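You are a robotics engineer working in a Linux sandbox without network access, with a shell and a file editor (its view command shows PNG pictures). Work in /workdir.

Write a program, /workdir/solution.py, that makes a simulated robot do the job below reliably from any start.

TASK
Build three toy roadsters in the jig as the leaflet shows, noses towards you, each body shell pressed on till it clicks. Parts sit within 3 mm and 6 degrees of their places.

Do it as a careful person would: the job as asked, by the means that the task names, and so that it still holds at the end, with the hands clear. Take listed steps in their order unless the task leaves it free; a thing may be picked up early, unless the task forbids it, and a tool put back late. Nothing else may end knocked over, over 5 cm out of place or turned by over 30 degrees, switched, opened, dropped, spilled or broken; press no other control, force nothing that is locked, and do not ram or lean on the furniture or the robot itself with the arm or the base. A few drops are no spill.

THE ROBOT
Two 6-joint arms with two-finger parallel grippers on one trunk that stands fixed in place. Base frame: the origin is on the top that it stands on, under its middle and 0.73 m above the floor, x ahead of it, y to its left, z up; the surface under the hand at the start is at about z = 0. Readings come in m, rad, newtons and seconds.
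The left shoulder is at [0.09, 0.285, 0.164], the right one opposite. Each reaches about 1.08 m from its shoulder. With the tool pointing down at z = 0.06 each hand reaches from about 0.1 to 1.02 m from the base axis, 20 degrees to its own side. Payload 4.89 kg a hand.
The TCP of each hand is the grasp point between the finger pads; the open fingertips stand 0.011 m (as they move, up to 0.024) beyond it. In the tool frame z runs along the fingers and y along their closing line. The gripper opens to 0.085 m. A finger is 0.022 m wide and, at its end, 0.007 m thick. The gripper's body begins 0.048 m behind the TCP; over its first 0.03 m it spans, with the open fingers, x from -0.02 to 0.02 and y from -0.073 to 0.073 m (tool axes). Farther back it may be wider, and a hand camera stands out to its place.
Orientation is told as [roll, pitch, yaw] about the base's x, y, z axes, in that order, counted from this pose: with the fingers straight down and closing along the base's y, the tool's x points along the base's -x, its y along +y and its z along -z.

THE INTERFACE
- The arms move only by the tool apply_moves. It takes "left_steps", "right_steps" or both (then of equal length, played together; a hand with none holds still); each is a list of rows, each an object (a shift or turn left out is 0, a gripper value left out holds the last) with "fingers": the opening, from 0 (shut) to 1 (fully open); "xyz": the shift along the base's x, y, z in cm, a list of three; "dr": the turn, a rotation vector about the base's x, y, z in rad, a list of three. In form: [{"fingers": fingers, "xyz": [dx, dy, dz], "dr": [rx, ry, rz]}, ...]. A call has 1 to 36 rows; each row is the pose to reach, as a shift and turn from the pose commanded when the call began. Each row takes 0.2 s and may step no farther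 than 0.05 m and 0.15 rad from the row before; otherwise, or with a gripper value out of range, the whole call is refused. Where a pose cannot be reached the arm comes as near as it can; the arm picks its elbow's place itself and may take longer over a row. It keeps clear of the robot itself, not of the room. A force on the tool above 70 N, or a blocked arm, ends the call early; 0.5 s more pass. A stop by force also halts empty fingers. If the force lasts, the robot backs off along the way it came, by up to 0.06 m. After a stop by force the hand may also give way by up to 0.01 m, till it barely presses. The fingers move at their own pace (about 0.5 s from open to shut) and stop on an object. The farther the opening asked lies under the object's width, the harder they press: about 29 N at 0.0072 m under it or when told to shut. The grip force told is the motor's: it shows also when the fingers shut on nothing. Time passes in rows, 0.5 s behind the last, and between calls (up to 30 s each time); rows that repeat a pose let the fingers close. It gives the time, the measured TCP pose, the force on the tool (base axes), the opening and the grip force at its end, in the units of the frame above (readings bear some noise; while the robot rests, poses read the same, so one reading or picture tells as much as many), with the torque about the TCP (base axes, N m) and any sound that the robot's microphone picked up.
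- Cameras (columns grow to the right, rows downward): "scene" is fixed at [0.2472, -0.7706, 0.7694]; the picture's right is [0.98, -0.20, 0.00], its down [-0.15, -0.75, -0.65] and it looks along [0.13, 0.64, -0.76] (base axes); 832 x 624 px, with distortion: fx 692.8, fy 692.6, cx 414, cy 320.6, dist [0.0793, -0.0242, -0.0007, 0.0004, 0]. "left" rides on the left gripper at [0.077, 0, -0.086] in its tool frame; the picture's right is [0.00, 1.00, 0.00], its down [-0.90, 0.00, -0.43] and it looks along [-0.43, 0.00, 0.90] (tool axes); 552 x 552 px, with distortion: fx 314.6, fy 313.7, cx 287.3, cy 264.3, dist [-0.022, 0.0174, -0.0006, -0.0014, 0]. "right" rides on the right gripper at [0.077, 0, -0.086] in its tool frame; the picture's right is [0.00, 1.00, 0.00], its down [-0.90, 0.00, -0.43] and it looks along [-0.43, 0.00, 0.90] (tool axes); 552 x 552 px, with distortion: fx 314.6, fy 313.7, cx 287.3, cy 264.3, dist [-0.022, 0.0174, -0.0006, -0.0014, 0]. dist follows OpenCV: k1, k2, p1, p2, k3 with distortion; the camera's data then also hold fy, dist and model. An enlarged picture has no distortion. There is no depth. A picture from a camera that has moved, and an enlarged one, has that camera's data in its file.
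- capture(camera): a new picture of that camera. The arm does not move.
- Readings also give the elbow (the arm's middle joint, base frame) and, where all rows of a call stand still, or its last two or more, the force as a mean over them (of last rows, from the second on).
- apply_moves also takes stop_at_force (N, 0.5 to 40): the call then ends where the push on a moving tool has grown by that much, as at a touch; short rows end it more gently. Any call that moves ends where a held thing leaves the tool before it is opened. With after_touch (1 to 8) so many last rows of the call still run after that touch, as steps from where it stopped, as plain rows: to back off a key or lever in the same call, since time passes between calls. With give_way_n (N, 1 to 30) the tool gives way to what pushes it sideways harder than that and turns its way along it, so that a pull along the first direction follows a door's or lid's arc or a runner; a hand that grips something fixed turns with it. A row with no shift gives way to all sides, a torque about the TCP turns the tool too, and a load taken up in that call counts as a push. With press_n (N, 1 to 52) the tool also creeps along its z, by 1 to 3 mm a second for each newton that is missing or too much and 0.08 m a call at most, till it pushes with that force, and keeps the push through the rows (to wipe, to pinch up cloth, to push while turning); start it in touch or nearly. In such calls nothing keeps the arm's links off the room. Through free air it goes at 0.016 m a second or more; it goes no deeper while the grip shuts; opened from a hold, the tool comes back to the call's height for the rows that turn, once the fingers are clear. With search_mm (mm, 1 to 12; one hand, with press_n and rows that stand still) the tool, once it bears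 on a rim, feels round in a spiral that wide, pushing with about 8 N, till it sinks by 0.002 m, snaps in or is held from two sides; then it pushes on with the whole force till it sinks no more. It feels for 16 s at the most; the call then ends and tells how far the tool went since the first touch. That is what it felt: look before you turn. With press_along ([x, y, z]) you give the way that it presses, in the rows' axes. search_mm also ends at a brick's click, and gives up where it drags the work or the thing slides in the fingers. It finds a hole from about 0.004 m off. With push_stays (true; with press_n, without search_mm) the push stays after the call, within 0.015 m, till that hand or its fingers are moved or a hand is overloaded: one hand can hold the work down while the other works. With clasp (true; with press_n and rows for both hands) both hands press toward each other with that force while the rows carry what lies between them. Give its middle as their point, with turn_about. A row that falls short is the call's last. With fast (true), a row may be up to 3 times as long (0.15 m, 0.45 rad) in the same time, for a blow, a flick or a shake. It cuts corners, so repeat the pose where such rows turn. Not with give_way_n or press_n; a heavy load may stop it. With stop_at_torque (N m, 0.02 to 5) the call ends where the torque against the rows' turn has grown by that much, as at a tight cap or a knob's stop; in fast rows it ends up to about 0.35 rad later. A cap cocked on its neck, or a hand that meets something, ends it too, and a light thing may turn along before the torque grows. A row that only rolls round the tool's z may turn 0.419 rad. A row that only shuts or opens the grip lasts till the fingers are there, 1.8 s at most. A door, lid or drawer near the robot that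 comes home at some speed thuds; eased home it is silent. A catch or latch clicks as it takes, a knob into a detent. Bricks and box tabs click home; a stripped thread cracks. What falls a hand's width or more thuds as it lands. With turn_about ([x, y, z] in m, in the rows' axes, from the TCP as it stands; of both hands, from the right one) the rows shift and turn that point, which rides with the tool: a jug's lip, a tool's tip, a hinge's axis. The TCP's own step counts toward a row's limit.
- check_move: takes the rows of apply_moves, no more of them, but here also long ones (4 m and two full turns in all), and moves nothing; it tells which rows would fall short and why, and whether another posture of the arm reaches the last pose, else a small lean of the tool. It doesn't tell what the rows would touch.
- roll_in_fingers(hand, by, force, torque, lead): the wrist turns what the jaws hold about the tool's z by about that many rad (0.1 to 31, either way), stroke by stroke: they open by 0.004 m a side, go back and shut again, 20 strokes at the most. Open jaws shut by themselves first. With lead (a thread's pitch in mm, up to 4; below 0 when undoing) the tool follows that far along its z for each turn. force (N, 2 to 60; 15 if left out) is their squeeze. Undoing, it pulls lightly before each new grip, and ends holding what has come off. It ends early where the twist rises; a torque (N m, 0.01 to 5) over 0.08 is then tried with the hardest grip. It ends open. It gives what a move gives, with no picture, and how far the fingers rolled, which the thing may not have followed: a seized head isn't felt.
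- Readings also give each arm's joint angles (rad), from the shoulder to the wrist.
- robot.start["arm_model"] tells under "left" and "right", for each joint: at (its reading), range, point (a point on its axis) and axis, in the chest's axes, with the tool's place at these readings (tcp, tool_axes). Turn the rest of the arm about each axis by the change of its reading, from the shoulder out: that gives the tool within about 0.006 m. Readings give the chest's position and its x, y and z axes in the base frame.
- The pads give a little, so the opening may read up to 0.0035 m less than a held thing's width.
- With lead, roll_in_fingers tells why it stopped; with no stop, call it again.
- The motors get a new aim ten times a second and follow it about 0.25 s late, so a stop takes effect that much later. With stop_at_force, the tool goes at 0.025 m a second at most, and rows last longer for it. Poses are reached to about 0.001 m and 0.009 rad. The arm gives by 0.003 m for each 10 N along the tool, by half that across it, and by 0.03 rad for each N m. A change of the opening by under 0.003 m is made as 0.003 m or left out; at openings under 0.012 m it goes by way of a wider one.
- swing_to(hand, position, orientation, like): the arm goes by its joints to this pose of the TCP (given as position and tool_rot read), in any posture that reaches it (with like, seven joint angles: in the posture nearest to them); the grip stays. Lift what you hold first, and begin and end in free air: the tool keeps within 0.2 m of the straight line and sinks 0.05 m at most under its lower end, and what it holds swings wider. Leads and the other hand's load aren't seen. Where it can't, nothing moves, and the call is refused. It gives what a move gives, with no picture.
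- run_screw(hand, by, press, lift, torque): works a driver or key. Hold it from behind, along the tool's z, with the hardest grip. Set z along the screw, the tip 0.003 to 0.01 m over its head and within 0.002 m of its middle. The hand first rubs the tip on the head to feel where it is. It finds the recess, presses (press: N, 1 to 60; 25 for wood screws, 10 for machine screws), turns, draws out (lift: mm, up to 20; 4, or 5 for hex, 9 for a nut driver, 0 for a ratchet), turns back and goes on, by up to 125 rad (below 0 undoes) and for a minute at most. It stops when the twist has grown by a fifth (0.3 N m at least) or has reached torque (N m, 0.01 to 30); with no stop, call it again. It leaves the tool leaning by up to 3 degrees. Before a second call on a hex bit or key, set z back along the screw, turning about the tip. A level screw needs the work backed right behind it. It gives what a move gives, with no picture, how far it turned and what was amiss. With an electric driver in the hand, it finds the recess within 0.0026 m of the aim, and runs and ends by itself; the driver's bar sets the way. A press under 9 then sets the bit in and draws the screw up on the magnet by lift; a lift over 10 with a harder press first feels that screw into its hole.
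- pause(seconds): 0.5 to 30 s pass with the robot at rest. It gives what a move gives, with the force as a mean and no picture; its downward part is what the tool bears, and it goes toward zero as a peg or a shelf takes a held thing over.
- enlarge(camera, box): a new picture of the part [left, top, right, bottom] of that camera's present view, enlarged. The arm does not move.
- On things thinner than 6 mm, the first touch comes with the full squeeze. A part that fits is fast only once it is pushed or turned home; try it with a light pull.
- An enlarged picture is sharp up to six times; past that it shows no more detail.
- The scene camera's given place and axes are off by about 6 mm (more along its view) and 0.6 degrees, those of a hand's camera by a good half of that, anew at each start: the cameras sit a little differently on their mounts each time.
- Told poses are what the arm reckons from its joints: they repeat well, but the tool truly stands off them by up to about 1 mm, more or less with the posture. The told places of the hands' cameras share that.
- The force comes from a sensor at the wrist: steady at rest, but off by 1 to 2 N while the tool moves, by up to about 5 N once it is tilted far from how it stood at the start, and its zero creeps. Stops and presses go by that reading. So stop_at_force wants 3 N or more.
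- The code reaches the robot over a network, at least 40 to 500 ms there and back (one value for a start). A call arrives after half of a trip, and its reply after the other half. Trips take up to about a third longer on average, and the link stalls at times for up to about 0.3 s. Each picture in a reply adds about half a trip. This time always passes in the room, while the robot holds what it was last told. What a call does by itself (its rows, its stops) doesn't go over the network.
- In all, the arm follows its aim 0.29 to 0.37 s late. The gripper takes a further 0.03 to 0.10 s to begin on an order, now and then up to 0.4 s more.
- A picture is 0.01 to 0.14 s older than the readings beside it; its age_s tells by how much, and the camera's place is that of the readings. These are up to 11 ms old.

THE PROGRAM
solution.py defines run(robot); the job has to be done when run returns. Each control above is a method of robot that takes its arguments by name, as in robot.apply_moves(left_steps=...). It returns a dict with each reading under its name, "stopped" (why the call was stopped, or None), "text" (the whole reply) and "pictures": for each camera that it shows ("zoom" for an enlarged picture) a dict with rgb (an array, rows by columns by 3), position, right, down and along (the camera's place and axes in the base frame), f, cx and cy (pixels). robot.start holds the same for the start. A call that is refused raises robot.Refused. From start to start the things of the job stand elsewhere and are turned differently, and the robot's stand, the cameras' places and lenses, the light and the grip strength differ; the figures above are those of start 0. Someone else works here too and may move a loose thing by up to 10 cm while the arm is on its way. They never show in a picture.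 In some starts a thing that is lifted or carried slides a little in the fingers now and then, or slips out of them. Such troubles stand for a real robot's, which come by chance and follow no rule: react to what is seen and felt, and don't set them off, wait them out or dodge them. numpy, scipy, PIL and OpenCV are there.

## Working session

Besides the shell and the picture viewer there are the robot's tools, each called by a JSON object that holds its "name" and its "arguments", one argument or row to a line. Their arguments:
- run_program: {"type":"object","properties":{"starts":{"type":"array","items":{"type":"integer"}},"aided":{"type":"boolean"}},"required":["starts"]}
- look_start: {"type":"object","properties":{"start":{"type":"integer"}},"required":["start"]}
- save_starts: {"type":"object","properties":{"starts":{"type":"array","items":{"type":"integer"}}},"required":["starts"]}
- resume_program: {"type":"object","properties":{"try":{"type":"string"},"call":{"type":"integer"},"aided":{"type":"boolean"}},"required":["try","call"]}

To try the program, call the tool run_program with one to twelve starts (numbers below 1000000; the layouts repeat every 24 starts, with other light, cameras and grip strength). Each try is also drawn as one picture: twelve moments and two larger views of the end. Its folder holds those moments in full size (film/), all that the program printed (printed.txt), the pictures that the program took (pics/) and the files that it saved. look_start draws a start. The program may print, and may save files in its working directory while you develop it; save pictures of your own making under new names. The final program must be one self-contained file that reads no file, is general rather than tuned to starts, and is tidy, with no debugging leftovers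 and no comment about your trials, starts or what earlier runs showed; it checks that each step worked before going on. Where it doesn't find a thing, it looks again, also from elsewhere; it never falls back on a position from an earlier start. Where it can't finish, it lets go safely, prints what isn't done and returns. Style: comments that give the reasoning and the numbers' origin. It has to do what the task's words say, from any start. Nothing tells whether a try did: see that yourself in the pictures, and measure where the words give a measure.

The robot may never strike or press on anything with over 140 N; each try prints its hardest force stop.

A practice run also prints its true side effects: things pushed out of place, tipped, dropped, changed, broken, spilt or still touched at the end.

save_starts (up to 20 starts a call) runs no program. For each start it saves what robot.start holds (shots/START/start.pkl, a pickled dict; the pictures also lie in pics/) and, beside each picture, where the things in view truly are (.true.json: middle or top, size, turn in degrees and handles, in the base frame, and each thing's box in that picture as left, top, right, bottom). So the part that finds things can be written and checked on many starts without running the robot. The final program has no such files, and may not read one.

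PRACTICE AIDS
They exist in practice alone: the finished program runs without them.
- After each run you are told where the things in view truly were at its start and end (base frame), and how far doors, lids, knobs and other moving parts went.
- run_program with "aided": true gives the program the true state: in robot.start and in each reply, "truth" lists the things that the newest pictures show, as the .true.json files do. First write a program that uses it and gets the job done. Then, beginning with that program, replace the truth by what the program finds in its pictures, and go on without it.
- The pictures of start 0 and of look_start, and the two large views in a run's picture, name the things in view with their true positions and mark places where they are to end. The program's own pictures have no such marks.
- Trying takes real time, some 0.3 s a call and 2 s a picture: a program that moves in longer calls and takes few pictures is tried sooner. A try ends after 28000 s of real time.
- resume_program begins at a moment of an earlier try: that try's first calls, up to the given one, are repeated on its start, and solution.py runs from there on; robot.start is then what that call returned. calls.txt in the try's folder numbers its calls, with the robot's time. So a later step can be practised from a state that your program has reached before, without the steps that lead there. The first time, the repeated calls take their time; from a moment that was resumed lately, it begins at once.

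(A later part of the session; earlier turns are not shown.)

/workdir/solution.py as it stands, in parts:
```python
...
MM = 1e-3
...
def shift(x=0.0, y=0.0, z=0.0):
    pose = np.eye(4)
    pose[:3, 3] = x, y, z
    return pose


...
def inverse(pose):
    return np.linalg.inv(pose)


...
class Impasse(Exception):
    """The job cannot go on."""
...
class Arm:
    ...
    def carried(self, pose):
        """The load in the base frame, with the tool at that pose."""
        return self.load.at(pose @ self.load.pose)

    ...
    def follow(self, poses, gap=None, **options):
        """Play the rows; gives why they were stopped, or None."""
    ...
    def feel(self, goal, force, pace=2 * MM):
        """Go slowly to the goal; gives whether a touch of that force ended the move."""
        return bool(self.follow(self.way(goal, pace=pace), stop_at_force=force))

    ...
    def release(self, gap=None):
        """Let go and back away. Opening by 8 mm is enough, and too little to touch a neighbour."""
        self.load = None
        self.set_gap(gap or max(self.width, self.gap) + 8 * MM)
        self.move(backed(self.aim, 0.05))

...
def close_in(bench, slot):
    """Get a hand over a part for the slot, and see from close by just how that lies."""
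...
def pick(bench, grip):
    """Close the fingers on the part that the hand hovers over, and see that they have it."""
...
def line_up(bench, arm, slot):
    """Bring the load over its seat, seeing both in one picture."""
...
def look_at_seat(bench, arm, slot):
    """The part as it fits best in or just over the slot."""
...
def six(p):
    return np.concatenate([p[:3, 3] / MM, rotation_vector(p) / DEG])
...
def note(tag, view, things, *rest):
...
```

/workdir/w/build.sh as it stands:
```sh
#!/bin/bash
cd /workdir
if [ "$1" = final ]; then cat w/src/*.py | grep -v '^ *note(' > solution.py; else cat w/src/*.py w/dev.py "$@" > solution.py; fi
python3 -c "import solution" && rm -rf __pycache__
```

{"name": "run_program", "arguments": {
  "starts": [62,65,69,64,68,74,83,89],
  "aided": true
}}

```text
start 62: the program ran to its end; ended at 921 s after 362 calls; force stops 0; side effects: none; picture: runs/021_start62/film.png
truly, at the start (base frame, m): roadster chassis middle [0.239, 0.163, 0.007], turned -82.0 degrees; wheel axle middle [0.398, 0.323, 0.013], turned -7.0 degrees; wheel axle middle [0.394, 0.292, 0.013], turned -7.0 degrees; seat tub middle [0.378, -0.226, 0.013], turned 13.0 degrees; roadster chassis middle [0.231, 0.233, 0.007], turned -102.0 degrees; wheel axle middle [0.39, 0.26, 0.013], turned -7.0 degrees; wheel axle middle [0.386, 0.228, 0.013], turned -7.0 degrees; seat tub middle [0.383, -0.376, 0.013], turned -10.0 degrees; roadster chassis middle [0.267, 0.354, 0.007], turned -119.0 degrees; wheel axle middle [0.382, 0.196, 0.013], turned -7.0 degrees; wheel axle middle [0.379, 0.165, 0.013], turned -7.0 degrees; seat tub middle [0.223, -0.493, 0.013], turned -70.0 degrees; body shell middle [0.244, -0.218, 0.015], turned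 -99.0 degrees; body shell middle [0.266, -0.306, 0.015], turned -92.0 degrees; body shell middle [0.262, -0.392, 0.015], turned -96.0 degrees; roadster leaflet middle [0.582, -0.329, 0.133], turned -74.0 degrees
truly, at the end (base frame, m): wheel axle middle [0.315, -0.119, 0.018], turned -90.0 degrees; wheel axle middle [0.249, -0.118, 0.018], turned -90.0 degrees; seat tub middle [0.282, -0.031, 0.03], turned -90.0 degrees; roadster chassis middle [0.281, -0.031, 0.021], turned -90.0 degrees; wheel axle middle [0.315, -0.031, 0.018], turned -90.0 degrees; wheel axle middle [0.315, 0.057, 0.018], turned -89.0 degrees; seat tub middle [0.282, -0.119, 0.03], turned -90.0 degrees; roadster chassis middle [0.281, 0.057, 0.021], turned -90.0 degrees; wheel axle middle [0.249, -0.031, 0.018], turned -90.0 degrees; wheel axle middle [0.249, 0.057, 0.018], turned -90.0 degrees; seat tub middle [0.283, 0.057, 0.03], turned -90.0 degrees; body shell middle [0.281, -0.119, 0.031], turned -90.0 degrees; body shell middle [0.281, -0.031, 0.031], turned -90.0 degrees; body shell middle [0.281, 0.057, 0.031], turned -90.0 degrees
Trying again: the rear wheel axle of roadster 3 is not in its seat.
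Trying again: the wheel axle slipped out of the fingers.
Trying again: the body shell slipped out of the fingers.
Three roadsters stand in the jig.
END 921s sim, 1336s real

start 65: the program ran to its end; ended at 578 s after 292 calls; force stops 0; side effects: none; picture: runs/021_start65/film.png
truly, at the start (base frame, m): roadster chassis middle [0.258, 0.264, 0.007], turned -74.0 degrees; wheel axle middle [0.437, 0.393, 0.013], turned -27.0 degrees; wheel axle middle [0.423, 0.364, 0.013], turned -27.0 degrees; seat tub middle [0.37, -0.139, 0.013], turned 8.0 degrees; roadster chassis middle [0.13, 0.28, 0.007], turned -87.0 degrees; wheel axle middle [0.408, 0.336, 0.013], turned -27.0 degrees; wheel axle middle [0.393, 0.307, 0.013], turned -27.0 degrees; seat tub middle [0.365, -0.249, 0.013], turned 5.0 degrees; roadster chassis middle [0.248, 0.426, 0.007], turned -57.0 degrees; wheel axle middle [0.379, 0.279, 0.013], turned -27.0 degrees; wheel axle middle [0.364, 0.25, 0.013], turned -27.0 degrees; seat tub middle [0.128, -0.289, 0.013], turned -97.0 degrees; body shell middle [0.225, -0.122, 0.015], turned -95.0 degrees; body shell middle [0.248, -0.208, 0.015], turned -97.0 degrees; body shell middle [0.243, -0.289, 0.015], turned -94.0 degrees; roadster leaflet middle [0.56, -0.242, 0.133], turned -73.0 degrees
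truly, at the end (base frame, m): roadster chassis middle [0.281, -0.019, 0.021], turned -90.0 degrees; wheel axle middle [0.25, 0.158, 0.018], turned -90.0 degrees; wheel axle middle [0.316, 0.158, 0.018], turned -90.0 degrees; seat tub middle [0.283, -0.019, 0.03], turned -90.0 degrees; wheel axle middle [0.249, 0.07, 0.018], turned -90.0 degrees; wheel axle middle [0.315, -0.019, 0.018], turned -90.0 degrees; seat tub middle [0.283, 0.07, 0.03], turned -90.0 degrees; roadster chassis middle [0.281, 0.069, 0.021], turned -90.0 degrees; wheel axle middle [0.249, -0.019, 0.018], turned -90.0 degrees; wheel axle middle [0.316, 0.069, 0.018], turned -90.0 degrees; seat tub middle [0.283, 0.158, 0.03], turned -90.0 degrees; body shell middle [0.281, -0.019, 0.031], turned -90.0 degrees; body shell middle [0.281, 0.069, 0.031], turned -90.0 degrees; body shell middle [0.282, 0.158, 0.031], turned -90.0 degrees
Three roadsters stand in the jig.
END 578s sim, 929s real

start 69: the program ran to its end; ended at 673 s after 293 calls; force stops 0; side effects: none; picture: runs/021_start69/film.png
truly, at the start (base frame, m): roadster chassis middle [0.19, 0.18, 0.007], turned -89.0 degrees; wheel axle middle [0.444, 0.355, 0.013], turned -29.0 degrees; wheel axle middle [0.428, 0.327, 0.013], turned -29.0 degrees; seat tub middle [0.363, -0.261, 0.013], turned 1.0 degrees; roadster chassis middle [0.257, 0.246, 0.007], turned -96.0 degrees; wheel axle middle [0.413, 0.299, 0.013], turned -29.0 degrees; wheel axle middle [0.397, 0.271, 0.013], turned -29.0 degrees; seat tub middle [0.369, -0.377, 0.013], turned 2.0 degrees; roadster chassis middle [0.193, 0.329, 0.007], turned -75.0 degrees; wheel axle middle [0.382, 0.243, 0.013], turned -29.0 degrees; wheel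 axle middle [0.366, 0.215, 0.013], turned -29.0 degrees; seat tub middle [0.333, -0.459, 0.013], turned -88.0 degrees; body shell middle [0.15, -0.215, 0.015], turned -88.0 degrees; body shell middle [0.245, -0.291, 0.015], turned -101.0 degrees; body shell middle [0.241, -0.384, 0.015], turned -103.0 degrees; roadster leaflet middle [0.56, -0.351, 0.133], turned -105.0 degrees
truly, at the end (base frame, m): wheel axle middle [0.315, -0.119, 0.018], turned -90.0 degrees; wheel axle middle [0.249, -0.03, 0.018], turned -91.0 degrees; seat tub middle [0.282, -0.03, 0.03], turned -90.0 degrees; roadster chassis middle [0.281, -0.03, 0.021], turned -90.0 degrees; wheel axle middle [0.316, 0.059, 0.018], turned -90.0 degrees; wheel axle middle [0.25, 0.059, 0.018], turned -90.0 degrees; seat tub middle [0.282, -0.119, 0.03], turned -90.0 degrees; wheel axle middle [0.315, -0.031, 0.018], turned -90.0 degrees; wheel axle middle [0.249, -0.119, 0.018], turned -90.0 degrees; seat tub middle [0.282, 0.059, 0.03], turned -90.0 degrees; body shell middle [0.281, -0.03, 0.031], turned -90.0 degrees; body shell middle [0.281, -0.119, 0.031], turned -90.0 degrees; body shell middle [0.281, 0.058, 0.031], turned -90.0 degrees
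Three roadsters stand in the jig.
END 673s sim, 1059s real

start 64: the program ran to its end; ended at 650 s after 322 calls; force stops 0; side effects: none; picture: runs/021_start64/film.png
truly, at the start (base frame, m): roadster chassis middle [0.209, 0.152, 0.007], turned -74.0 degrees; wheel axle middle [0.391, 0.333, 0.013], turned -10.0 degrees; wheel axle middle [0.386, 0.302, 0.013], turned -10.0 degrees; seat tub middle [0.37, -0.241, 0.013], turned -3.0 degrees; roadster chassis middle [0.239, 0.22, 0.007], turned -89.0 degrees; wheel axle middle [0.381, 0.27, 0.013], turned -10.0 degrees; wheel axle middle [0.375, 0.239, 0.013], turned -10.0 degrees; seat tub middle [0.359, -0.339, 0.013], turned -5.0 degrees; roadster chassis middle [0.152, 0.324, 0.007], turned -90.0 degrees; wheel axle middle [0.37, 0.207, 0.013], turned -10.0 degrees; wheel axle middle [0.365, 0.176, 0.013], turned -10.0 degrees; seat tub middle [0.332, -0.48, 0.013], turned -64.0 degrees; body shell middle [0.27, -0.212, 0.015], turned -87.0 degrees; body shell middle [0.247, -0.296, 0.015], turned -89.0 degrees; body shell middle [0.189, -0.39, 0.015], turned -92.0 degrees; roadster leaflet middle [0.547, -0.337, 0.133], turned -94.0 degrees
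truly, at the end (base frame, m): roadster chassis middle [0.281, -0.118, 0.021], turned -90.0 degrees; wheel axle middle [0.315, -0.03, 0.018], turned -90.0 degrees; wheel axle middle [0.315, 0.058, 0.018], turned -90.0 degrees; seat tub middle [0.282, -0.031, 0.03], turned -90.0 degrees; roadster chassis middle [0.281, -0.031, 0.021], turned -90.0 degrees; wheel axle middle [0.315, -0.118, 0.018], turned -90.0 degrees; wheel axle middle [0.249, -0.03, 0.018], turned -90.0 degrees; seat tub middle [0.283, -0.118, 0.03], turned -89.0 degrees; wheel axle middle [0.249, 0.058, 0.018], turned -90.0 degrees; wheel axle middle [0.249, -0.118, 0.018], turned -90.0 degrees; seat tub middle [0.283, 0.058, 0.03], turned -90.0 degrees; body shell middle [0.281, -0.118, 0.031], turned -90.0 degrees; body shell middle [0.281, -0.031, 0.031], turned -90.0 degrees; body shell middle [0.281, 0.058, 0.031], turned -90.0 degrees
Three roadsters stand in the jig.
END 650s sim, 1057s real

start 68: the program ran to its end; ended at 637 s after 314 calls; force stops 0; side effects: none; picture: runs/021_start68/film.png
truly, at the start (base frame, m): roadster chassis middle [0.17, 0.242, 0.007], turned -83.0 degrees; wheel axle middle [0.447, 0.33, 0.013], turned 17.0 degrees; wheel axle middle [0.456, 0.299, 0.013], turned 17.0 degrees; seat tub middle [0.374, -0.112, 0.013], turned -22.0 degrees; roadster chassis middle [0.301, 0.328, 0.007], turned -67.0 degrees; wheel axle middle [0.466, 0.268, 0.013], turned 17.0 degrees; wheel axle middle [0.475, 0.238, 0.013], turned 17.0 degrees; seat tub middle [0.36, -0.273, 0.013], turned 15.0 degrees; roadster chassis middle [0.272, 0.436, 0.007], turned -113.0 degrees; wheel axle middle [0.484, 0.207, 0.013], turned 17.0 degrees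; wheel axle middle [0.493, 0.176, 0.013], turned 17.0 degrees; body shell middle [0.234, -0.112, 0.015], turned -92.0 degrees; body shell middle [0.231, -0.203, 0.015], turned -87.0 degrees; body shell middle [0.233, -0.28, 0.015], turned -92.0 degrees; roadster leaflet middle [0.539, -0.283, 0.133], turned -83.0 degrees; axle rack middle [0.47, 0.253, 0.004], turned -73.0 degrees
truly, at the end (base frame, m): roadster chassis middle [0.282, 0.158, 0.021], turned -90.0 degrees; wheel axle middle [0.316, 0.157, 0.018], turned -90.0 degrees; wheel axle middle [0.316, -0.018, 0.018], turned -90.0 degrees; seat tub middle [0.282, 0.07, 0.03], turned -90.0 degrees; roadster chassis middle [0.281, -0.019, 0.021], turned -90.0 degrees; wheel axle middle [0.249, -0.018, 0.018], turned -90.0 degrees; wheel axle middle [0.315, 0.07, 0.018], turned -90.0 degrees; seat tub middle [0.282, -0.018, 0.03], turned -90.0 degrees; roadster chassis middle [0.281, 0.07, 0.021], turned -90.0 degrees; wheel axle middle [0.25, 0.157, 0.018], turned -90.0 degrees; wheel axle middle [0.249, 0.07, 0.018], turned -90.0 degrees; seat tub middle [0.283, 0.157, 0.03], turned -90.0 degrees; body shell middle [0.281, -0.019, 0.031], turned -90.0 degrees; body shell middle [0.281, 0.07, 0.031], turned -90.0 degrees; body shell middle [0.282, 0.158, 0.031], turned -90.0 degrees
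Three roadsters stand in the jig.
END 637s sim, 1055s real

start 74: the program ran to its end; ended at 658 s after 318 calls; force stops 0; side effects: none; picture: runs/021_start74/film.png
truly, at the start (base frame, m): roadster chassis middle [0.155, 0.148, 0.007], turned -58.0 degrees; wheel axle middle [0.493, 0.326, 0.013], turned -24.0 degrees; wheel axle middle [0.48, 0.297, 0.013], turned -24.0 degrees; seat tub middle [0.355, -0.232, 0.013], turned -9.0 degrees; roadster chassis middle [0.292, 0.188, 0.007], turned -109.0 degrees; wheel axle middle [0.467, 0.268, 0.013], turned -24.0 degrees; wheel axle middle [0.454, 0.238, 0.013], turned -24.0 degrees; seat tub middle [0.354, -0.405, 0.013], turned 18.0 degrees; roadster chassis middle [0.248, 0.329, 0.007], turned -59.0 degrees; wheel axle middle [0.441, 0.209, 0.013], turned -24.0 degrees; wheel axle middle [0.428, 0.18, 0.013], turned -24.0 degrees; seat tub middle [0.279, -0.493, 0.013], turned -78.0 degrees; body shell middle [0.235, -0.209, 0.015], turned -89.0 degrees; body shell middle [0.257, -0.294, 0.015], turned -111.0 degrees; body shell middle [0.241, -0.389, 0.015], turned -94.0 degrees; roadster leaflet middle [0.518, -0.377, 0.133], turned -83.0 degrees
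truly, at the end (base frame, m): roadster chassis middle [0.281, -0.03, 0.021], turned -90.0 degrees; wheel axle middle [0.319, 0.059, 0.02], turned -89.0 degrees; wheel axle middle [0.253, 0.058, 0.019], turned -90.0 degrees; seat tub middle [0.282, -0.03, 0.03], turned -90.0 degrees; roadster chassis middle [0.281, -0.119, 0.021], turned -90.0 degrees; wheel axle middle [0.249, -0.031, 0.018], turned -90.0 degrees; wheel axle middle [0.315, -0.03, 0.018], turned -90.0 degrees; seat tub middle [0.283, -0.119, 0.03], turned -90.0 degrees; wheel axle middle [0.25, -0.119, 0.018], turned -90.0 degrees; wheel axle middle [0.316, -0.118, 0.018], turned -90.0 degrees; seat tub middle [0.286, 0.058, 0.031], turned -89.0 degrees; body shell middle [0.281, -0.118, 0.031], turned -90.0 degrees; body shell middle [0.281, -0.03, 0.031], turned -90.0 degrees; body shell middle [0.284, 0.058, 0.031], turned -89.0 degrees
Trying again: the seat tub of roadster 3 is not in its seat.
Not done: the body shell of roadster 3 is not seen in its place.
END 658s sim, 1084s real

start 83: the program ran to its end; ended at 694 s after 333 calls; force stops 0; side effects: none; picture: runs/021_start83/film.png
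truly, at the start (base frame, m): roadster chassis middle [0.252, 0.257, 0.007], turned -81.0 degrees; wheel axle middle [0.476, 0.378, 0.013], turned 15.0 degrees; wheel axle middle [0.484, 0.347, 0.013], turned 15.0 degrees; seat tub middle [0.361, -0.145, 0.013], turned -19.0 degrees; roadster chassis middle [0.258, 0.346, 0.007], turned -94.0 degrees; wheel axle middle [0.493, 0.316, 0.013], turned 15.0 degrees; wheel axle middle [0.501, 0.285, 0.013], turned 15.0 degrees; seat tub middle [0.36, -0.286, 0.013], turned 9.0 degrees; roadster chassis middle [0.234, 0.456, 0.007], turned -112.0 degrees; wheel axle middle [0.509, 0.254, 0.013], turned 15.0 degrees; wheel axle middle [0.517, 0.223, 0.013], turned 15.0 degrees; seat tub middle [0.134, -0.288, 0.013], turned -89.0 degrees; body shell middle [0.17, -0.113, 0.015], turned -111.0 degrees; body shell middle [0.258, -0.211, 0.015], turned -90.0 degrees; body shell middle [0.264, -0.279, 0.015], turned -91.0 degrees; roadster leaflet middle [0.509, -0.286, 0.133], turned -91.0 degrees
truly, at the end (base frame, m): wheel axle middle [0.249, -0.018, 0.018], turned -90.0 degrees; wheel axle middle [0.315, -0.019, 0.018], turned -90.0 degrees; seat tub middle [0.282, -0.018, 0.03], turned -90.0 degrees; roadster chassis middle [0.282, 0.07, 0.021], turned -90.0 degrees; wheel axle middle [0.315, 0.07, 0.018], turned -90.0 degrees; wheel axle middle [0.249, 0.07, 0.018], turned -90.0 degrees; seat tub middle [0.282, 0.069, 0.03], turned -90.0 degrees; roadster chassis middle [0.281, 0.158, 0.021], turned -90.0 degrees; wheel axle middle [0.315, 0.158, 0.018], turned -90.0 degrees; wheel axle middle [0.249, 0.157, 0.018], turned -90.0 degrees; seat tub middle [0.283, 0.157, 0.03], turned -90.0 degrees; body shell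 middle [0.282, 0.07, 0.031], turned -90.0 degrees; body shell middle [0.281, -0.018, 0.031], turned -90.0 degrees; body shell middle [0.282, 0.158, 0.031], turned -90.0 degrees
Trying again: there is no way to the jig with the seat tub.
Three roadsters stand in the jig.
END 694s sim, 1147s real

start 89: the program ran to its end; ended at 567 s after 294 calls; force stops 0; side effects: none; picture: runs/021_start89/film.png
truly, at the start (base frame, m): roadster chassis middle [0.258, 0.264, 0.007], turned -74.0 degrees; wheel axle middle [0.437, 0.393, 0.013], turned -27.0 degrees; wheel axle middle [0.423, 0.364, 0.013], turned -27.0 degrees; seat tub middle [0.37, -0.139, 0.013], turned 8.0 degrees; roadster chassis middle [0.13, 0.28, 0.007], turned -87.0 degrees; wheel axle middle [0.408, 0.336, 0.013], turned -27.0 degrees; wheel axle middle [0.393, 0.307, 0.013], turned -27.0 degrees; seat tub middle [0.365, -0.249, 0.013], turned 5.0 degrees; roadster chassis middle [0.248, 0.426, 0.007], turned -57.0 degrees; wheel axle middle [0.379, 0.279, 0.013], turned -27.0 degrees; wheel axle middle [0.364, 0.25, 0.013], turned -27.0 degrees; seat tub middle [0.128, -0.289, 0.013], turned -97.0 degrees; body shell middle [0.225, -0.122, 0.015], turned -95.0 degrees; body shell middle [0.248, -0.208, 0.015], turned -97.0 degrees; body shell middle [0.243, -0.289, 0.015], turned -94.0 degrees; roadster leaflet middle [0.56, -0.242, 0.133], turned -73.0 degrees
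truly, at the end (base frame, m): roadster chassis middle [0.281, -0.019, 0.021], turned -90.0 degrees; wheel axle middle [0.316, 0.157, 0.018], turned -90.0 degrees; wheel axle middle [0.25, 0.157, 0.018], turned -90.0 degrees; seat tub middle [0.283, -0.019, 0.03], turned -90.0 degrees; wheel axle middle [0.315, 0.069, 0.018], turned -89.0 degrees; wheel axle middle [0.315, -0.019, 0.018], turned -90.0 degrees; seat tub middle [0.283, 0.069, 0.03], turned -90.0 degrees; roadster chassis middle [0.282, 0.069, 0.021], turned -90.0 degrees; wheel axle middle [0.25, -0.018, 0.018], turned -90.0 degrees; wheel axle middle [0.25, 0.069, 0.018], turned -89.0 degrees; seat tub middle [0.283, 0.157, 0.03], turned -90.0 degrees; body shell middle [0.281, -0.019, 0.031], turned -90.0 degrees; body shell middle [0.282, 0.069, 0.031], turned -90.0 degrees; body shell middle [0.282, 0.157, 0.031], turned -90.0 degrees
Three roadsters stand in the jig.
END 567s sim, 971s real
```

```bash
cd /workdir; grep -n -E "roadster 3|TROUBLE|final" runs/021_start74/notes.txt | cut -c1-220; n=$(grep -n TROUBLE runs/021_start74/notes.txt | head -1 | cut -d: -f1); sed -n "$((n-14)),$((n+14))p" runs/021_start74/notes.txt | cut -c1-200; echo; n=$(grep -n TROUBLE runs/021_start62/notes.txt | head -1 | cut -d: -f1); sed -n "$((n-8)),$((n+4))p" runs/021_start62/notes.txt | cut -c1-200
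```

```text
40:[39 c97 228s] seated [0.74, 0.76] chassis of roadster 3 [0.6 0.1 -0.0 0.0 -0.3 0.4] jig [0.3 0.1 -0.1 0.0 -0.0 0.1] TRUE [282, 58, 22] y0 t1
80:[79 c174 358s] seated [0.84, 0.79] rear wheel axle of roadster 3 [0.3 0.3 0.3 0.3 0.0 0.1] jig [0.0 0.3 -0.0 -0.0 0.0 -0.1] TRUE [317, 59, 20] y0 t16
88:[87 c189 383s] seated [0.88, 0.68] front wheel axle of roadster 3 [0.2 0.6 0.1 0.2 -0.0 -0.2] jig [0.4 0.2 0.0 0.0 -0.0 0.0] TRUE [251, 59, 19] y0 t16
112:[111 c237 474s] seated [0.72, 0.73] seat tub of roadster 3 [2.7 0.1 2.6 -0.5 -1.7 0.2] jig [-0.1 -0.1 -0.1 0.0 -0.1 0.1] TRUE [285, 59, 31] y1 t1
113:[112 c237 474s] TROUBLE  seat tub of roadster 3 the seat tub of roadster 3 is not in its seat 
124:[123 c263 544s] seated [0.77, 0.79] seat tub of roadster 3 [0.9 0.3 0.4 -0.3 -1.4 -0.1] jig [0.3 0.4 0.3 0.0 0.0 -0.0] TRUE [284, 59, 31] y1 t1
156:[155 c313 644s] seated [0.77, 0.77] body shell of roadster 3 [1.2 -0.3 0.4 0.7 -0.7 -0.4] jig [0.2 0.2 -0.0 0.0 -0.0 0.1] TRUE [284, 58, 31] y1 t1
157:[156 c316 652s] final [0.82] [0.4 -0.3 -0.2] [0.2 0.2 0.1] TRUE [281, -118, 31] y0 t0
158:[157 c316 652s] final [0.79] [0.3 -0.2 0.1] [0.0 -0.1 0.7] TRUE [281, -30, 31] y0 t0
159:[158 c316 652s] final [0.77] [3.3 -0.5 1.1] [-0.1 -0.3 1.1] TRUE [284, 58, 31] y1 t1
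[98 c212 425s] closed  27.30 [0.0 0.0 -0.7 0.1 0.2 -0.0] [0.1, -0.1, 1.1] 37.10 
[99 c213 425s] held [0.84] stayed 0.84 [-0.0 0.2 0.1 0.1 -0.0 -0.1] 0.85 [-0.2 0.2 0.4 0.0 0.1 -0.1] 27.30 TRUE [355, -232, 13] y81 t0
[100 c216 431s] held [0.82] stayed 0.82 [-0.0 -0.0 0.1 0.0 0.1 -0.0] 0.82 [-0.2 -0.0 0.4 -0.0 0.1 -0.0] 27.30 TRUE [281, -30, 69] y0 t0
[101 c216 431s] over [0.82, 0.72] [-1.0 -0.4 39.6 0.3 -0.2 -0.2] jig [0.2 0.2 -0.0 -0.0 -0.0 -0.0] TRUE [281, -30, 69] y0 t0
[102 c218 436s] touch  [-0.0 0.1 -0.0 0.1 0.0 -0.2] [-0.4, -1.0, 5.2] False 27.30 
[103 c221 440s] seated [0.71, 0.81] seat tub of roadster 2 [0.1 0.4 0.3 0.1 -0.3 -0.2] jig [0.2 0.1 0.0 0.0 0.0 -0.0] TRUE [282, -29, 30] y0 t0
[104 c221 440s] grip  right 2.06 pinch 0 [39.0 -0.0 175.7] 39.00 [279.6 -493.0 -0.1 -0.1 0.0 12.3] 
[105 c224 447s] locate [0.81, 0.0] seat tub [279.0 -492.9 0.5 -0.0 -0.2 12.3] [-0.5 0.2 0.6 0.0 -0.2 -0.1] TRUE [279, -493, 13] y12 t0
[106 c227 453s] closed  27.30 [-0.1 0.2 -0.5 0.0 -0.1 -0.0] [-0.2, -0.7, 4.3] 37.00 
[107 c228 453s] held [0.86] stayed 0.86 [-0.0 -0.3 -0.1 -0.1 0.2 0.2] 0.86 [-0.3 -0.3 -0.2 -0.1 0.3 0.2] 27.30 TRUE [279, -493, 13] y12 t0
[108 c232 466s] held [0.78] stayed 0.78 [0.1 0.0 -0.1 -0.2 -0.0 0.0] 0.78 [0.0 -0.0 -0.1 -0.3 0.0 0.0] 27.30 TRUE [284, 59, 68] y0 t0
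[109 c232 466s] over [0.78, 0.64] [-0.3 0.3 38.8 -0.2 -0.1 -0.2] jig [0.5 -0.2 0.1 0.0 -0.0 0.1] TRUE [284, 59, 68] y0 t0
[110 c234 471s] touch  [0.3 0.2 1.7 0.2 -0.1 0.1] [0.4, -0.1, 1.8] True 27.30 
[111 c237 474s] seated [0.72, 0.73] seat tub of roadster 3 [2.7 0.1 2.6 -0.5 -1.7 0.2] jig [-0.1 -0.1 -0.1 0.0 -0.1 0.1] TRUE [285, 59, 31] y1 t1
[112 c237 474s] TROUBLE  seat tub of roadster 3 the seat tub of roadster 3 is not in its seat 
[113 c242 483s] survey  hell0.80 hell0.77 hell0.65  tub0.45 
[114 c248 494s] stray0 [0.42, 0.77] 1 TRUE [285, 59, 31] y1 t1
[115 c248 494s] stray [0.72, 0.73] seat tub [294.2 58.3 0.0] 0.73 [284.7 58.6 18.8 -0.7 -0.8 1.1] TRUE [285, 59, 31] y1 t1
[116 c248 494s] grip  left -0.46 pinch 0 [0.0 0.0 0.0] 39.00 [284.7 58.6 18.8 -0.7 -0.8 1.1] 
[117 c251 526s] locate [0.78, 0.66] seat tub [284.7 58.8 18.8 -0.6 -0.9 1.0] [-0.0 0.1 0.0 0.1 -0.0 -0.1] TRUE [285, 59, 31] y1 t1
[118 c254 532s] closed  27.30 [-0.2 0.2 -0.2 0.1 -0.1 0.1] [-0.2, -0.1, 0.4] 37.30 
[119 c255 532s] held [0.79] stayed 0.82 [-0.3 0.3 -0.3 0.2 0.1 0.0] 0.84 [0.0 0.3 -0.8 0.4 0.0 0.0] 27.30 TRUE [285, 59, 31] y1 t1
[120 c258 536s] held [0.81] stayed 0.81 [0.0 0.1 -0.1 0.3 -0.0 0.0] 0.83 [-0.0 0.1 -1.2 0.4 1.6 0.1] 27.30 TRUE [284, 58, 68] y1 t0
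[121 c258 536s] over [0.81, 0.75] [-0.5 -0.1 38.6 0.4 0.1 0.1] jig [0.4 0.4 0.2 0.0 0.0 -0.1] TRUE [284, 58, 68] y1 t0
[122 c260 541s] touch  [-0.2 0.4 1.7 0.3 0.1 -0.0] [0.2, -0.2, 1.2] True 27.30 
[123 c263 544s] seated [0.77, 0.79] seat tub of roadster 3 [0.9 0.3 0.4 -0.3 -1.4 -0.1] jig [0.3 0.4 0.3 0.0 0.0 -0.0] TRUE [284, 59, 31] y1 t1
[124 c263 544s] grip  left -0.17 pinch 0 [0.0 0.0 0.0] 55.60 [235.5 -208.2 -0.8 0.3 -0.1 1.0] 
[125 c266 548s] locate [0.8, 0.28] body shell [235.2 -208.8 -0.1 -0.1 0.0 1.0] [-0.3 -0.6 0.7 -0.4 0.1 -0.0] TRUE [235, -209, 15] y1 t0
[126 c269 556s] closed  42.00 [-0.1 -0.3 -1.0 -0.2 -0.1 -0.2] [-0.2, 0.6, 3.1] 22.60 

[72 c159 404s] grip  left -0.29 pinch 0 [0.0 0.0 0.0] 57.80 [386.0 227.4 9.9 1.1 0.9 82.4] 
[73 c162 410s] locate [0.83, 0.0] wheel axle [385.3 228.2 12.3 0.4 0.3 83.8] [0.7 0.8 2.3 -0.8 0.0 1.4] TRUE [386, 228, 13] y83 t3
[74 c165 418s] closed  46.00 [-0.2 0.1 -0.2 0.1 -0.3 -0.1] [-0.5, 0.4, 0.7] 41.40 
[75 c166 418s] held [0.91] SLID 0.65 [0.2 0.3 0.1 0.1 -0.0 0.0] 0.91 [0.7 0.4 0.3 0.1 -0.0 -0.0] 46.00 TRUE [386, 229, 13] y83 t2
[76 c169 424s] held [0.92] stayed 0.92 [0.0 0.0 0.0 -0.1 0.0 0.0] 0.92 [-0.2 0.0 0.4 -0.2 -0.0 -0.1] 46.00 TRUE [314, 58, 66] y-1 t3
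[77 c169 424s] over [0.92, 0.75] [-1.5 0.2 47.3 -0.1 -0.1 -0.2] jig [0.8 0.0 0.1 0.0 0.0 -0.0] TRUE [314, 58, 66] y-1 t3
[78 c171 431s] touch  [0.1 -0.5 1.9 -0.2 -0.1 -0.1] [-0.3, 0.5, 0.3] False 46.00 
[79 c174 435s] seated [0.73, 0.87] rear wheel axle of roadster 3 [0.8 -0.4 -1.7 -0.0 0.0 0.1] jig [0.6 0.3 -0.0 -0.0 0.0 -0.1] TRUE [315, 58, 18] y0 t15
[80 c174 435s] TROUBLE  rear wheel axle of roadster 3 the rear wheel axle of roadster 3 is not in its seat 
[81 c177 439s] survey  hell0.91  tub0.83 hell0.82 hell0.80  tub0.77  tub0.68 axle0.59 
[82 c183 457s] stray0 [0.66, 0.46] 3 TRUE [379, 164, 13] y83 t3
[83 c183 457s] stray [0.62, 0.76] wheel axle [314.4 58.0 0.0] 0.68 [377.7 166.1 11.6 -1.9 -1.6 82.5] TRUE [379, 164, 13] y83 t3
[84 c183 457s] grip  left -0.18 pinch 0 [0.0 0.0 0.0] 57.80 [314.9 57.7 16.9 -2.0 0.0 0.1] 
```

```bash
cd /workdir; sed -n 33,41p runs/021_start74/notes.txt | cut -c1-200; grep -h -B1 -E "seated .* chassis" runs/021_*/notes.txt runs/019_*/notes.txt | grep -v '^--' | paste - - | sed -E 's/\[[0-9]+ c[0-9]+ [0-9]+s\] //g; s/jig \[[^]]*\]//; s/chassis of roadster//' | awk '{print $2,$4,$6,$10,$11,$14,$17,$19,$21,$24,$26,$28}' | tr -d '[],' | sort -k2 -n | tail -14; python3 w/off.py 021_start74 37 39 111 >/dev/null
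```

```text
[32 c82 200s] grip  right 0.85 pinch 0 [0.0 0.0 180.0] 48.00 [249.1 329.8 -1.1 -0.0 0.2 31.2] 
[33 c85 208s] locate [0.67] chassis [248.6 329.1 -0.3 0.1 0.1 31.0] [-0.8 -0.3 0.8 0.1 -0.2 -0.3] TRUE [248, 329, 7] y31 t0
[34 c88 215s] closed  36.00 [0.0 -0.2 0.1 -0.0 -0.2 -0.1] [-0.7, -0.5, 0.2] 36.90 
[35 c89 215s] held [0.76] stayed 0.76 [-0.4 -0.2 0.1 -0.1 0.3 -0.0] 0.75 [-0.4 -0.2 0.1 -0.1 0.3 -0.0] 36.00 TRUE [247, 329, 7] y31 t0
[36 c92 220s] held [0.79] stayed 0.79 [-0.1 -0.1 -0.1 -0.1 -0.1 0.1] 0.79 [-0.2 -0.1 -0.3 -0.1 -0.1 0.1] 36.00 TRUE [281, 59, 63] y0 t0
[37 c92 220s] over [0.79, 0.71] [-0.6 0.0 41.8 -0.2 -0.4 0.3] jig [0.3 -0.2 0.2 0.0 -0.0 -0.0] TRUE [281, 59, 63] y0 t0
[38 c94 225s] touch  [0.6 0.5 0.7 -0.2 -0.2 0.1] [-1.2, -0.9, 5.0] False 36.00 
[39 c97 228s] seated [0.74, 0.76] chassis of roadster 3 [0.6 0.1 -0.0 0.0 -0.3 0.4] jig [0.3 0.1 -0.1 0.0 -0.0 0.1] TRUE [282, 58, 22] y0 t1
[40 c99 234s] grip  left 0.09 pinch 0 [0.0 0.0 0.0] 57.80 [428.9 179.5 11.8 -0.9 -0.6 66.7] 
-0.3 0.0 -0.0 4.8 False 0.7 0.0 -0.1 0.4 281 21 t0
0.0 -0.0 0.1 3.3 False 0.69 0.0 -0.3 -0.2 281 21 t0
0.2 -0.0 0.4 2.2 True 0.72 0.3 0.1 0.1 282 21 t0
0.5 -0.0 -0.2 3.4 False 0.72 0.4 -0.1 -0.0 281 21 t0
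-0.2 0.1 0.1 3.3 False 0.8 -0.0 0.1 -0.1 281 21 t0
0.3 0.1 0.1 3.4 False 0.78 -0.1 -0.2 0.3 281 21 t0
0.9 0.1 -0.4 4.3 False 0.8 0.6 -0.1 -0.2 281 21 t0
-0.1 0.2 -0.2 0.7 True 0.72 -0.2 -0.0 0.0 281 21 t0
-0.2 0.2 -0.4 4.2 False 0.72 0.0 -0.1 0.5 281 21 t0
-0.5 0.2 -0.2 4.3 False 0.63 -0.4 -0.3 0.3 281 21 t0
-0.3 0.3 -0.4 0.1 True 0.79 -0.2 0.0 0.0 281 21 t0
-0.5 0.3 -0.2 4.7 False 0.62 0.1 -0.2 0.4 281 21 t0
0.4 0.5 -0.4 5.2 False 0.75 -0.1 -0.1 0.0 281 21 t0
0.6 0.7 -0.2 5.0 False 0.74 0.6 -0.0 -0.3 282 22 t1
```

View /workdir/w/a.png

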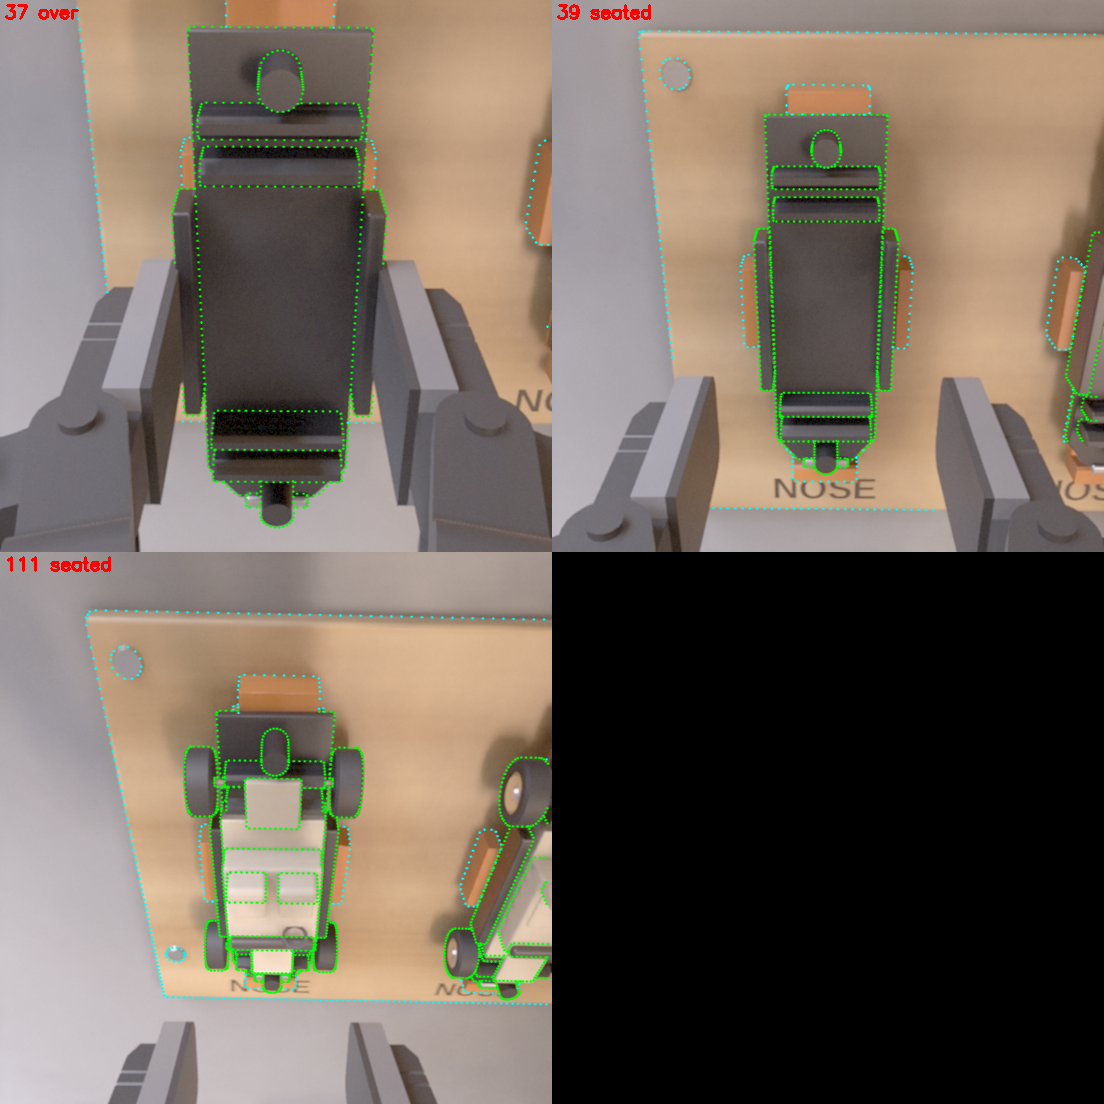

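```bash
cd /workdir; cat > w/exp_nest.py <<'E'


def build(bench):
    slot = bench.slots[1]
    which = int(abs(bench.arms[0].lens["f"]) * 10) % 2
    plan = [(-3, 0, 0), (-2, 0, 0), (-1.3, 0, 0), (1.3, 0, 0), (0, 1.3, 0),
            (1.3, 0, 2), (-1.3, 0, 2), (2, 0, 2.5), (-2, 0, 2.5), (0, 0, 2.5), (0, -1.3, 2)]
    for x, y, wig in plan:
        grip = close_in(bench, slot); pick(bench, grip); arm = grip.arm
        line_up(bench, arm, slot)
        goal = slot.pose @ shift(x * MM, y * MM) @ inverse(arm.load.pose)
        def st(tag):
            note("X", None, [], x, y, wig, tag, six(inverse(slot.pose) @ arm.carried(arm.pose).pose)[:3], arm.reply[arm.name + "_ft_force"], arm.reply[arm.name + "_ft_torque"], bool(arm.reply["stopped"]))
        arm.feel(shift(z=slot.kind.entry) @ goal, 6, pace=5 * MM); st("entry")
        arm.feel(shift(z=-1.5 * MM) @ goal, 6, pace=1.5 * MM); st("touch")
        if wig:
            for d in (-wig, wig, -x):
                arm.follow([shift(d * MM, 0, -1.2 * MM) @ goal] * 3); st("wig")
        arm.release()
        part = look_at_seat(bench, arm, slot)
        bench.loose.append(part)
    raise Impasse("experiment over")
E
w/build.sh w/exp_nest.py; sed -i 's/^    print("Not done: " + .*$/    pass/' solution.py; python3 -c "import solution"; rm -rf __pycache__
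```

```text
(no output)
```

{"name": "run_program", "arguments": {
  "starts": [74,69,1],
  "aided": true
}}

```text
start 74: the program ran to its end; ended at 398 s after 235 calls; force stops 0; side effects: none; picture: runs/022_start74/film.png
truly, at the start (base frame, m): roadster chassis middle [0.155, 0.148, 0.007], turned -58.0 degrees; wheel axle middle [0.493, 0.326, 0.013], turned -24.0 degrees; wheel axle middle [0.48, 0.297, 0.013], turned -24.0 degrees; seat tub middle [0.355, -0.232, 0.013], turned -9.0 degrees; roadster chassis middle [0.292, 0.188, 0.007], turned -109.0 degrees; wheel axle middle [0.467, 0.268, 0.013], turned -24.0 degrees; wheel axle middle [0.454, 0.238, 0.013], turned -24.0 degrees; seat tub middle [0.354, -0.405, 0.013], turned 18.0 degrees; roadster chassis middle [0.248, 0.329, 0.007], turned -59.0 degrees; wheel axle middle [0.441, 0.209, 0.013], turned -24.0 degrees; wheel axle middle [0.428, 0.18, 0.013], turned -24.0 degrees; seat tub middle [0.279, -0.493, 0.013], turned -78.0 degrees; body shell middle [0.235, -0.209, 0.015], turned -89.0 degrees; body shell middle [0.257, -0.294, 0.015], turned -111.0 degrees; body shell middle [0.241, -0.389, 0.015], turned -94.0 degrees; roadster leaflet middle [0.518, -0.377, 0.133], turned -83.0 degrees
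truly, at the end (base frame, m): roadster chassis middle [0.155, 0.148, 0.007], turned -58.0 degrees; wheel axle middle [0.493, 0.326, 0.013], turned -24.0 degrees; wheel axle middle [0.48, 0.297, 0.013], turned -24.0 degrees; seat tub middle [0.355, -0.232, 0.013], turned -9.0 degrees; roadster chassis middle [0.281, -0.03, 0.021], turned -90.0 degrees; wheel axle middle [0.467, 0.268, 0.013], turned -24.0 degrees; wheel axle middle [0.454, 0.238, 0.013], turned -24.0 degrees; seat tub middle [0.354, -0.405, 0.013], turned 18.0 degrees; roadster chassis middle [0.248, 0.329, 0.007], turned -59.0 degrees; wheel axle middle [0.441, 0.209, 0.013], turned -24.0 degrees; wheel axle middle [0.428, 0.18, 0.013], turned -24.0 degrees; seat tub middle [0.279, -0.493, 0.013], turned -78.0 degrees; body shell middle [0.235, -0.209, 0.015], turned -89.0 degrees; body shell middle [0.257, -0.294, 0.015], turned -111.0 degrees; body shell middle [0.241, -0.389, 0.015], turned -94.0 degrees
Stopped: experiment over.
END 398s sim, 601s real

start 69: the program ran to its end; ended at 472 s after 235 calls; force stops 0; side effects: none; picture: runs/022_start69/film.png
truly, at the start (base frame, m): roadster chassis middle [0.19, 0.18, 0.007], turned -89.0 degrees; wheel axle middle [0.444, 0.355, 0.013], turned -29.0 degrees; wheel axle middle [0.428, 0.327, 0.013], turned -29.0 degrees; seat tub middle [0.363, -0.261, 0.013], turned 1.0 degrees; roadster chassis middle [0.257, 0.246, 0.007], turned -96.0 degrees; wheel axle middle [0.413, 0.299, 0.013], turned -29.0 degrees; wheel axle middle [0.397, 0.271, 0.013], turned -29.0 degrees; seat tub middle [0.369, -0.377, 0.013], turned 2.0 degrees; roadster chassis middle [0.193, 0.329, 0.007], turned -75.0 degrees; wheel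 axle middle [0.382, 0.243, 0.013], turned -29.0 degrees; wheel axle middle [0.366, 0.215, 0.013], turned -29.0 degrees; seat tub middle [0.333, -0.459, 0.013], turned -88.0 degrees; body shell middle [0.15, -0.215, 0.015], turned -88.0 degrees; body shell middle [0.245, -0.291, 0.015], turned -101.0 degrees; body shell middle [0.241, -0.384, 0.015], turned -103.0 degrees; roadster leaflet middle [0.56, -0.351, 0.133], turned -105.0 degrees
truly, at the end (base frame, m): roadster chassis middle [0.281, -0.031, 0.021], turned -90.0 degrees; wheel axle middle [0.444, 0.355, 0.013], turned -29.0 degrees; wheel axle middle [0.428, 0.327, 0.013], turned -29.0 degrees; seat tub middle [0.363, -0.261, 0.013], turned 1.0 degrees; wheel axle middle [0.413, 0.299, 0.013], turned -29.0 degrees; wheel axle middle [0.397, 0.271, 0.013], turned -29.0 degrees; seat tub middle [0.369, -0.377, 0.013], turned 2.0 degrees; roadster chassis middle [0.193, 0.329, 0.007], turned -75.0 degrees; wheel axle middle [0.382, 0.243, 0.013], turned -29.0 degrees; wheel axle middle [0.366, 0.215, 0.013], turned -29.0 degrees; seat tub middle [0.333, -0.459, 0.013], turned -88.0 degrees; body shell middle [0.15, -0.215, 0.015], turned -88.0 degrees; body shell middle [0.245, -0.291, 0.015], turned -101.0 degrees; body shell middle [0.241, -0.384, 0.015], turned -103.0 degrees
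Stopped: experiment over.
END 472s sim, 728s real

start 1: the program ran to its end; ended at 392 s after 235 calls; force stops 0; side effects: none; picture: runs/022_start1/film.png
truly, at the start (base frame, m): roadster chassis middle [0.227, 0.175, 0.007], turned -94.0 degrees; wheel axle middle [0.354, 0.347, 0.013], turned 3.0 degrees; wheel axle middle [0.356, 0.315, 0.013], turned 3.0 degrees; seat tub middle [0.366, -0.228, 0.013], turned -13.0 degrees; roadster chassis middle [0.215, 0.25, 0.007], turned -94.0 degrees; wheel axle middle [0.358, 0.283, 0.013], turned 3.0 degrees; wheel axle middle [0.36, 0.251, 0.013], turned 3.0 degrees; seat tub middle [0.303, -0.372, 0.013], turned -21.0 degrees; roadster chassis middle [0.24, 0.335, 0.007], turned -114.0 degrees; wheel axle middle [0.361, 0.219, 0.013], turned 3.0 degrees; wheel axle middle [0.363, 0.187, 0.013], turned 3.0 degrees; seat tub middle [0.318, -0.496, 0.013], turned -98.0 degrees; body shell middle [0.119, -0.215, 0.015], turned -88.0 degrees; body shell middle [0.254, -0.263, 0.015], turned -78.0 degrees; body shell middle [0.197, -0.378, 0.015], turned -101.0 degrees; roadster leaflet middle [0.563, -0.296, 0.133], turned -71.0 degrees
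truly, at the end (base frame, m): roadster chassis middle [0.281, -0.032, 0.022], turned -90.0 degrees; wheel axle middle [0.354, 0.347, 0.013], turned 3.0 degrees; wheel axle middle [0.356, 0.315, 0.013], turned 3.0 degrees; seat tub middle [0.366, -0.228, 0.013], turned -13.0 degrees; roadster chassis middle [0.215, 0.25, 0.007], turned -94.0 degrees; wheel axle middle [0.358, 0.283, 0.013], turned 3.0 degrees; wheel axle middle [0.36, 0.251, 0.013], turned 3.0 degrees; seat tub middle [0.303, -0.372, 0.013], turned -21.0 degrees; roadster chassis middle [0.24, 0.335, 0.007], turned -114.0 degrees; wheel axle middle [0.361, 0.219, 0.013], turned 3.0 degrees; wheel axle middle [0.363, 0.187, 0.013], turned 3.0 degrees; seat tub middle [0.318, -0.496, 0.013], turned -98.0 degrees; body shell middle [0.119, -0.215, 0.015], turned -88.0 degrees; body shell middle [0.254, -0.263, 0.015], turned -78.0 degrees; body shell middle [0.197, -0.378, 0.015], turned -101.0 degrees
Stopped: experiment over.
END 392s sim, 598s real
```

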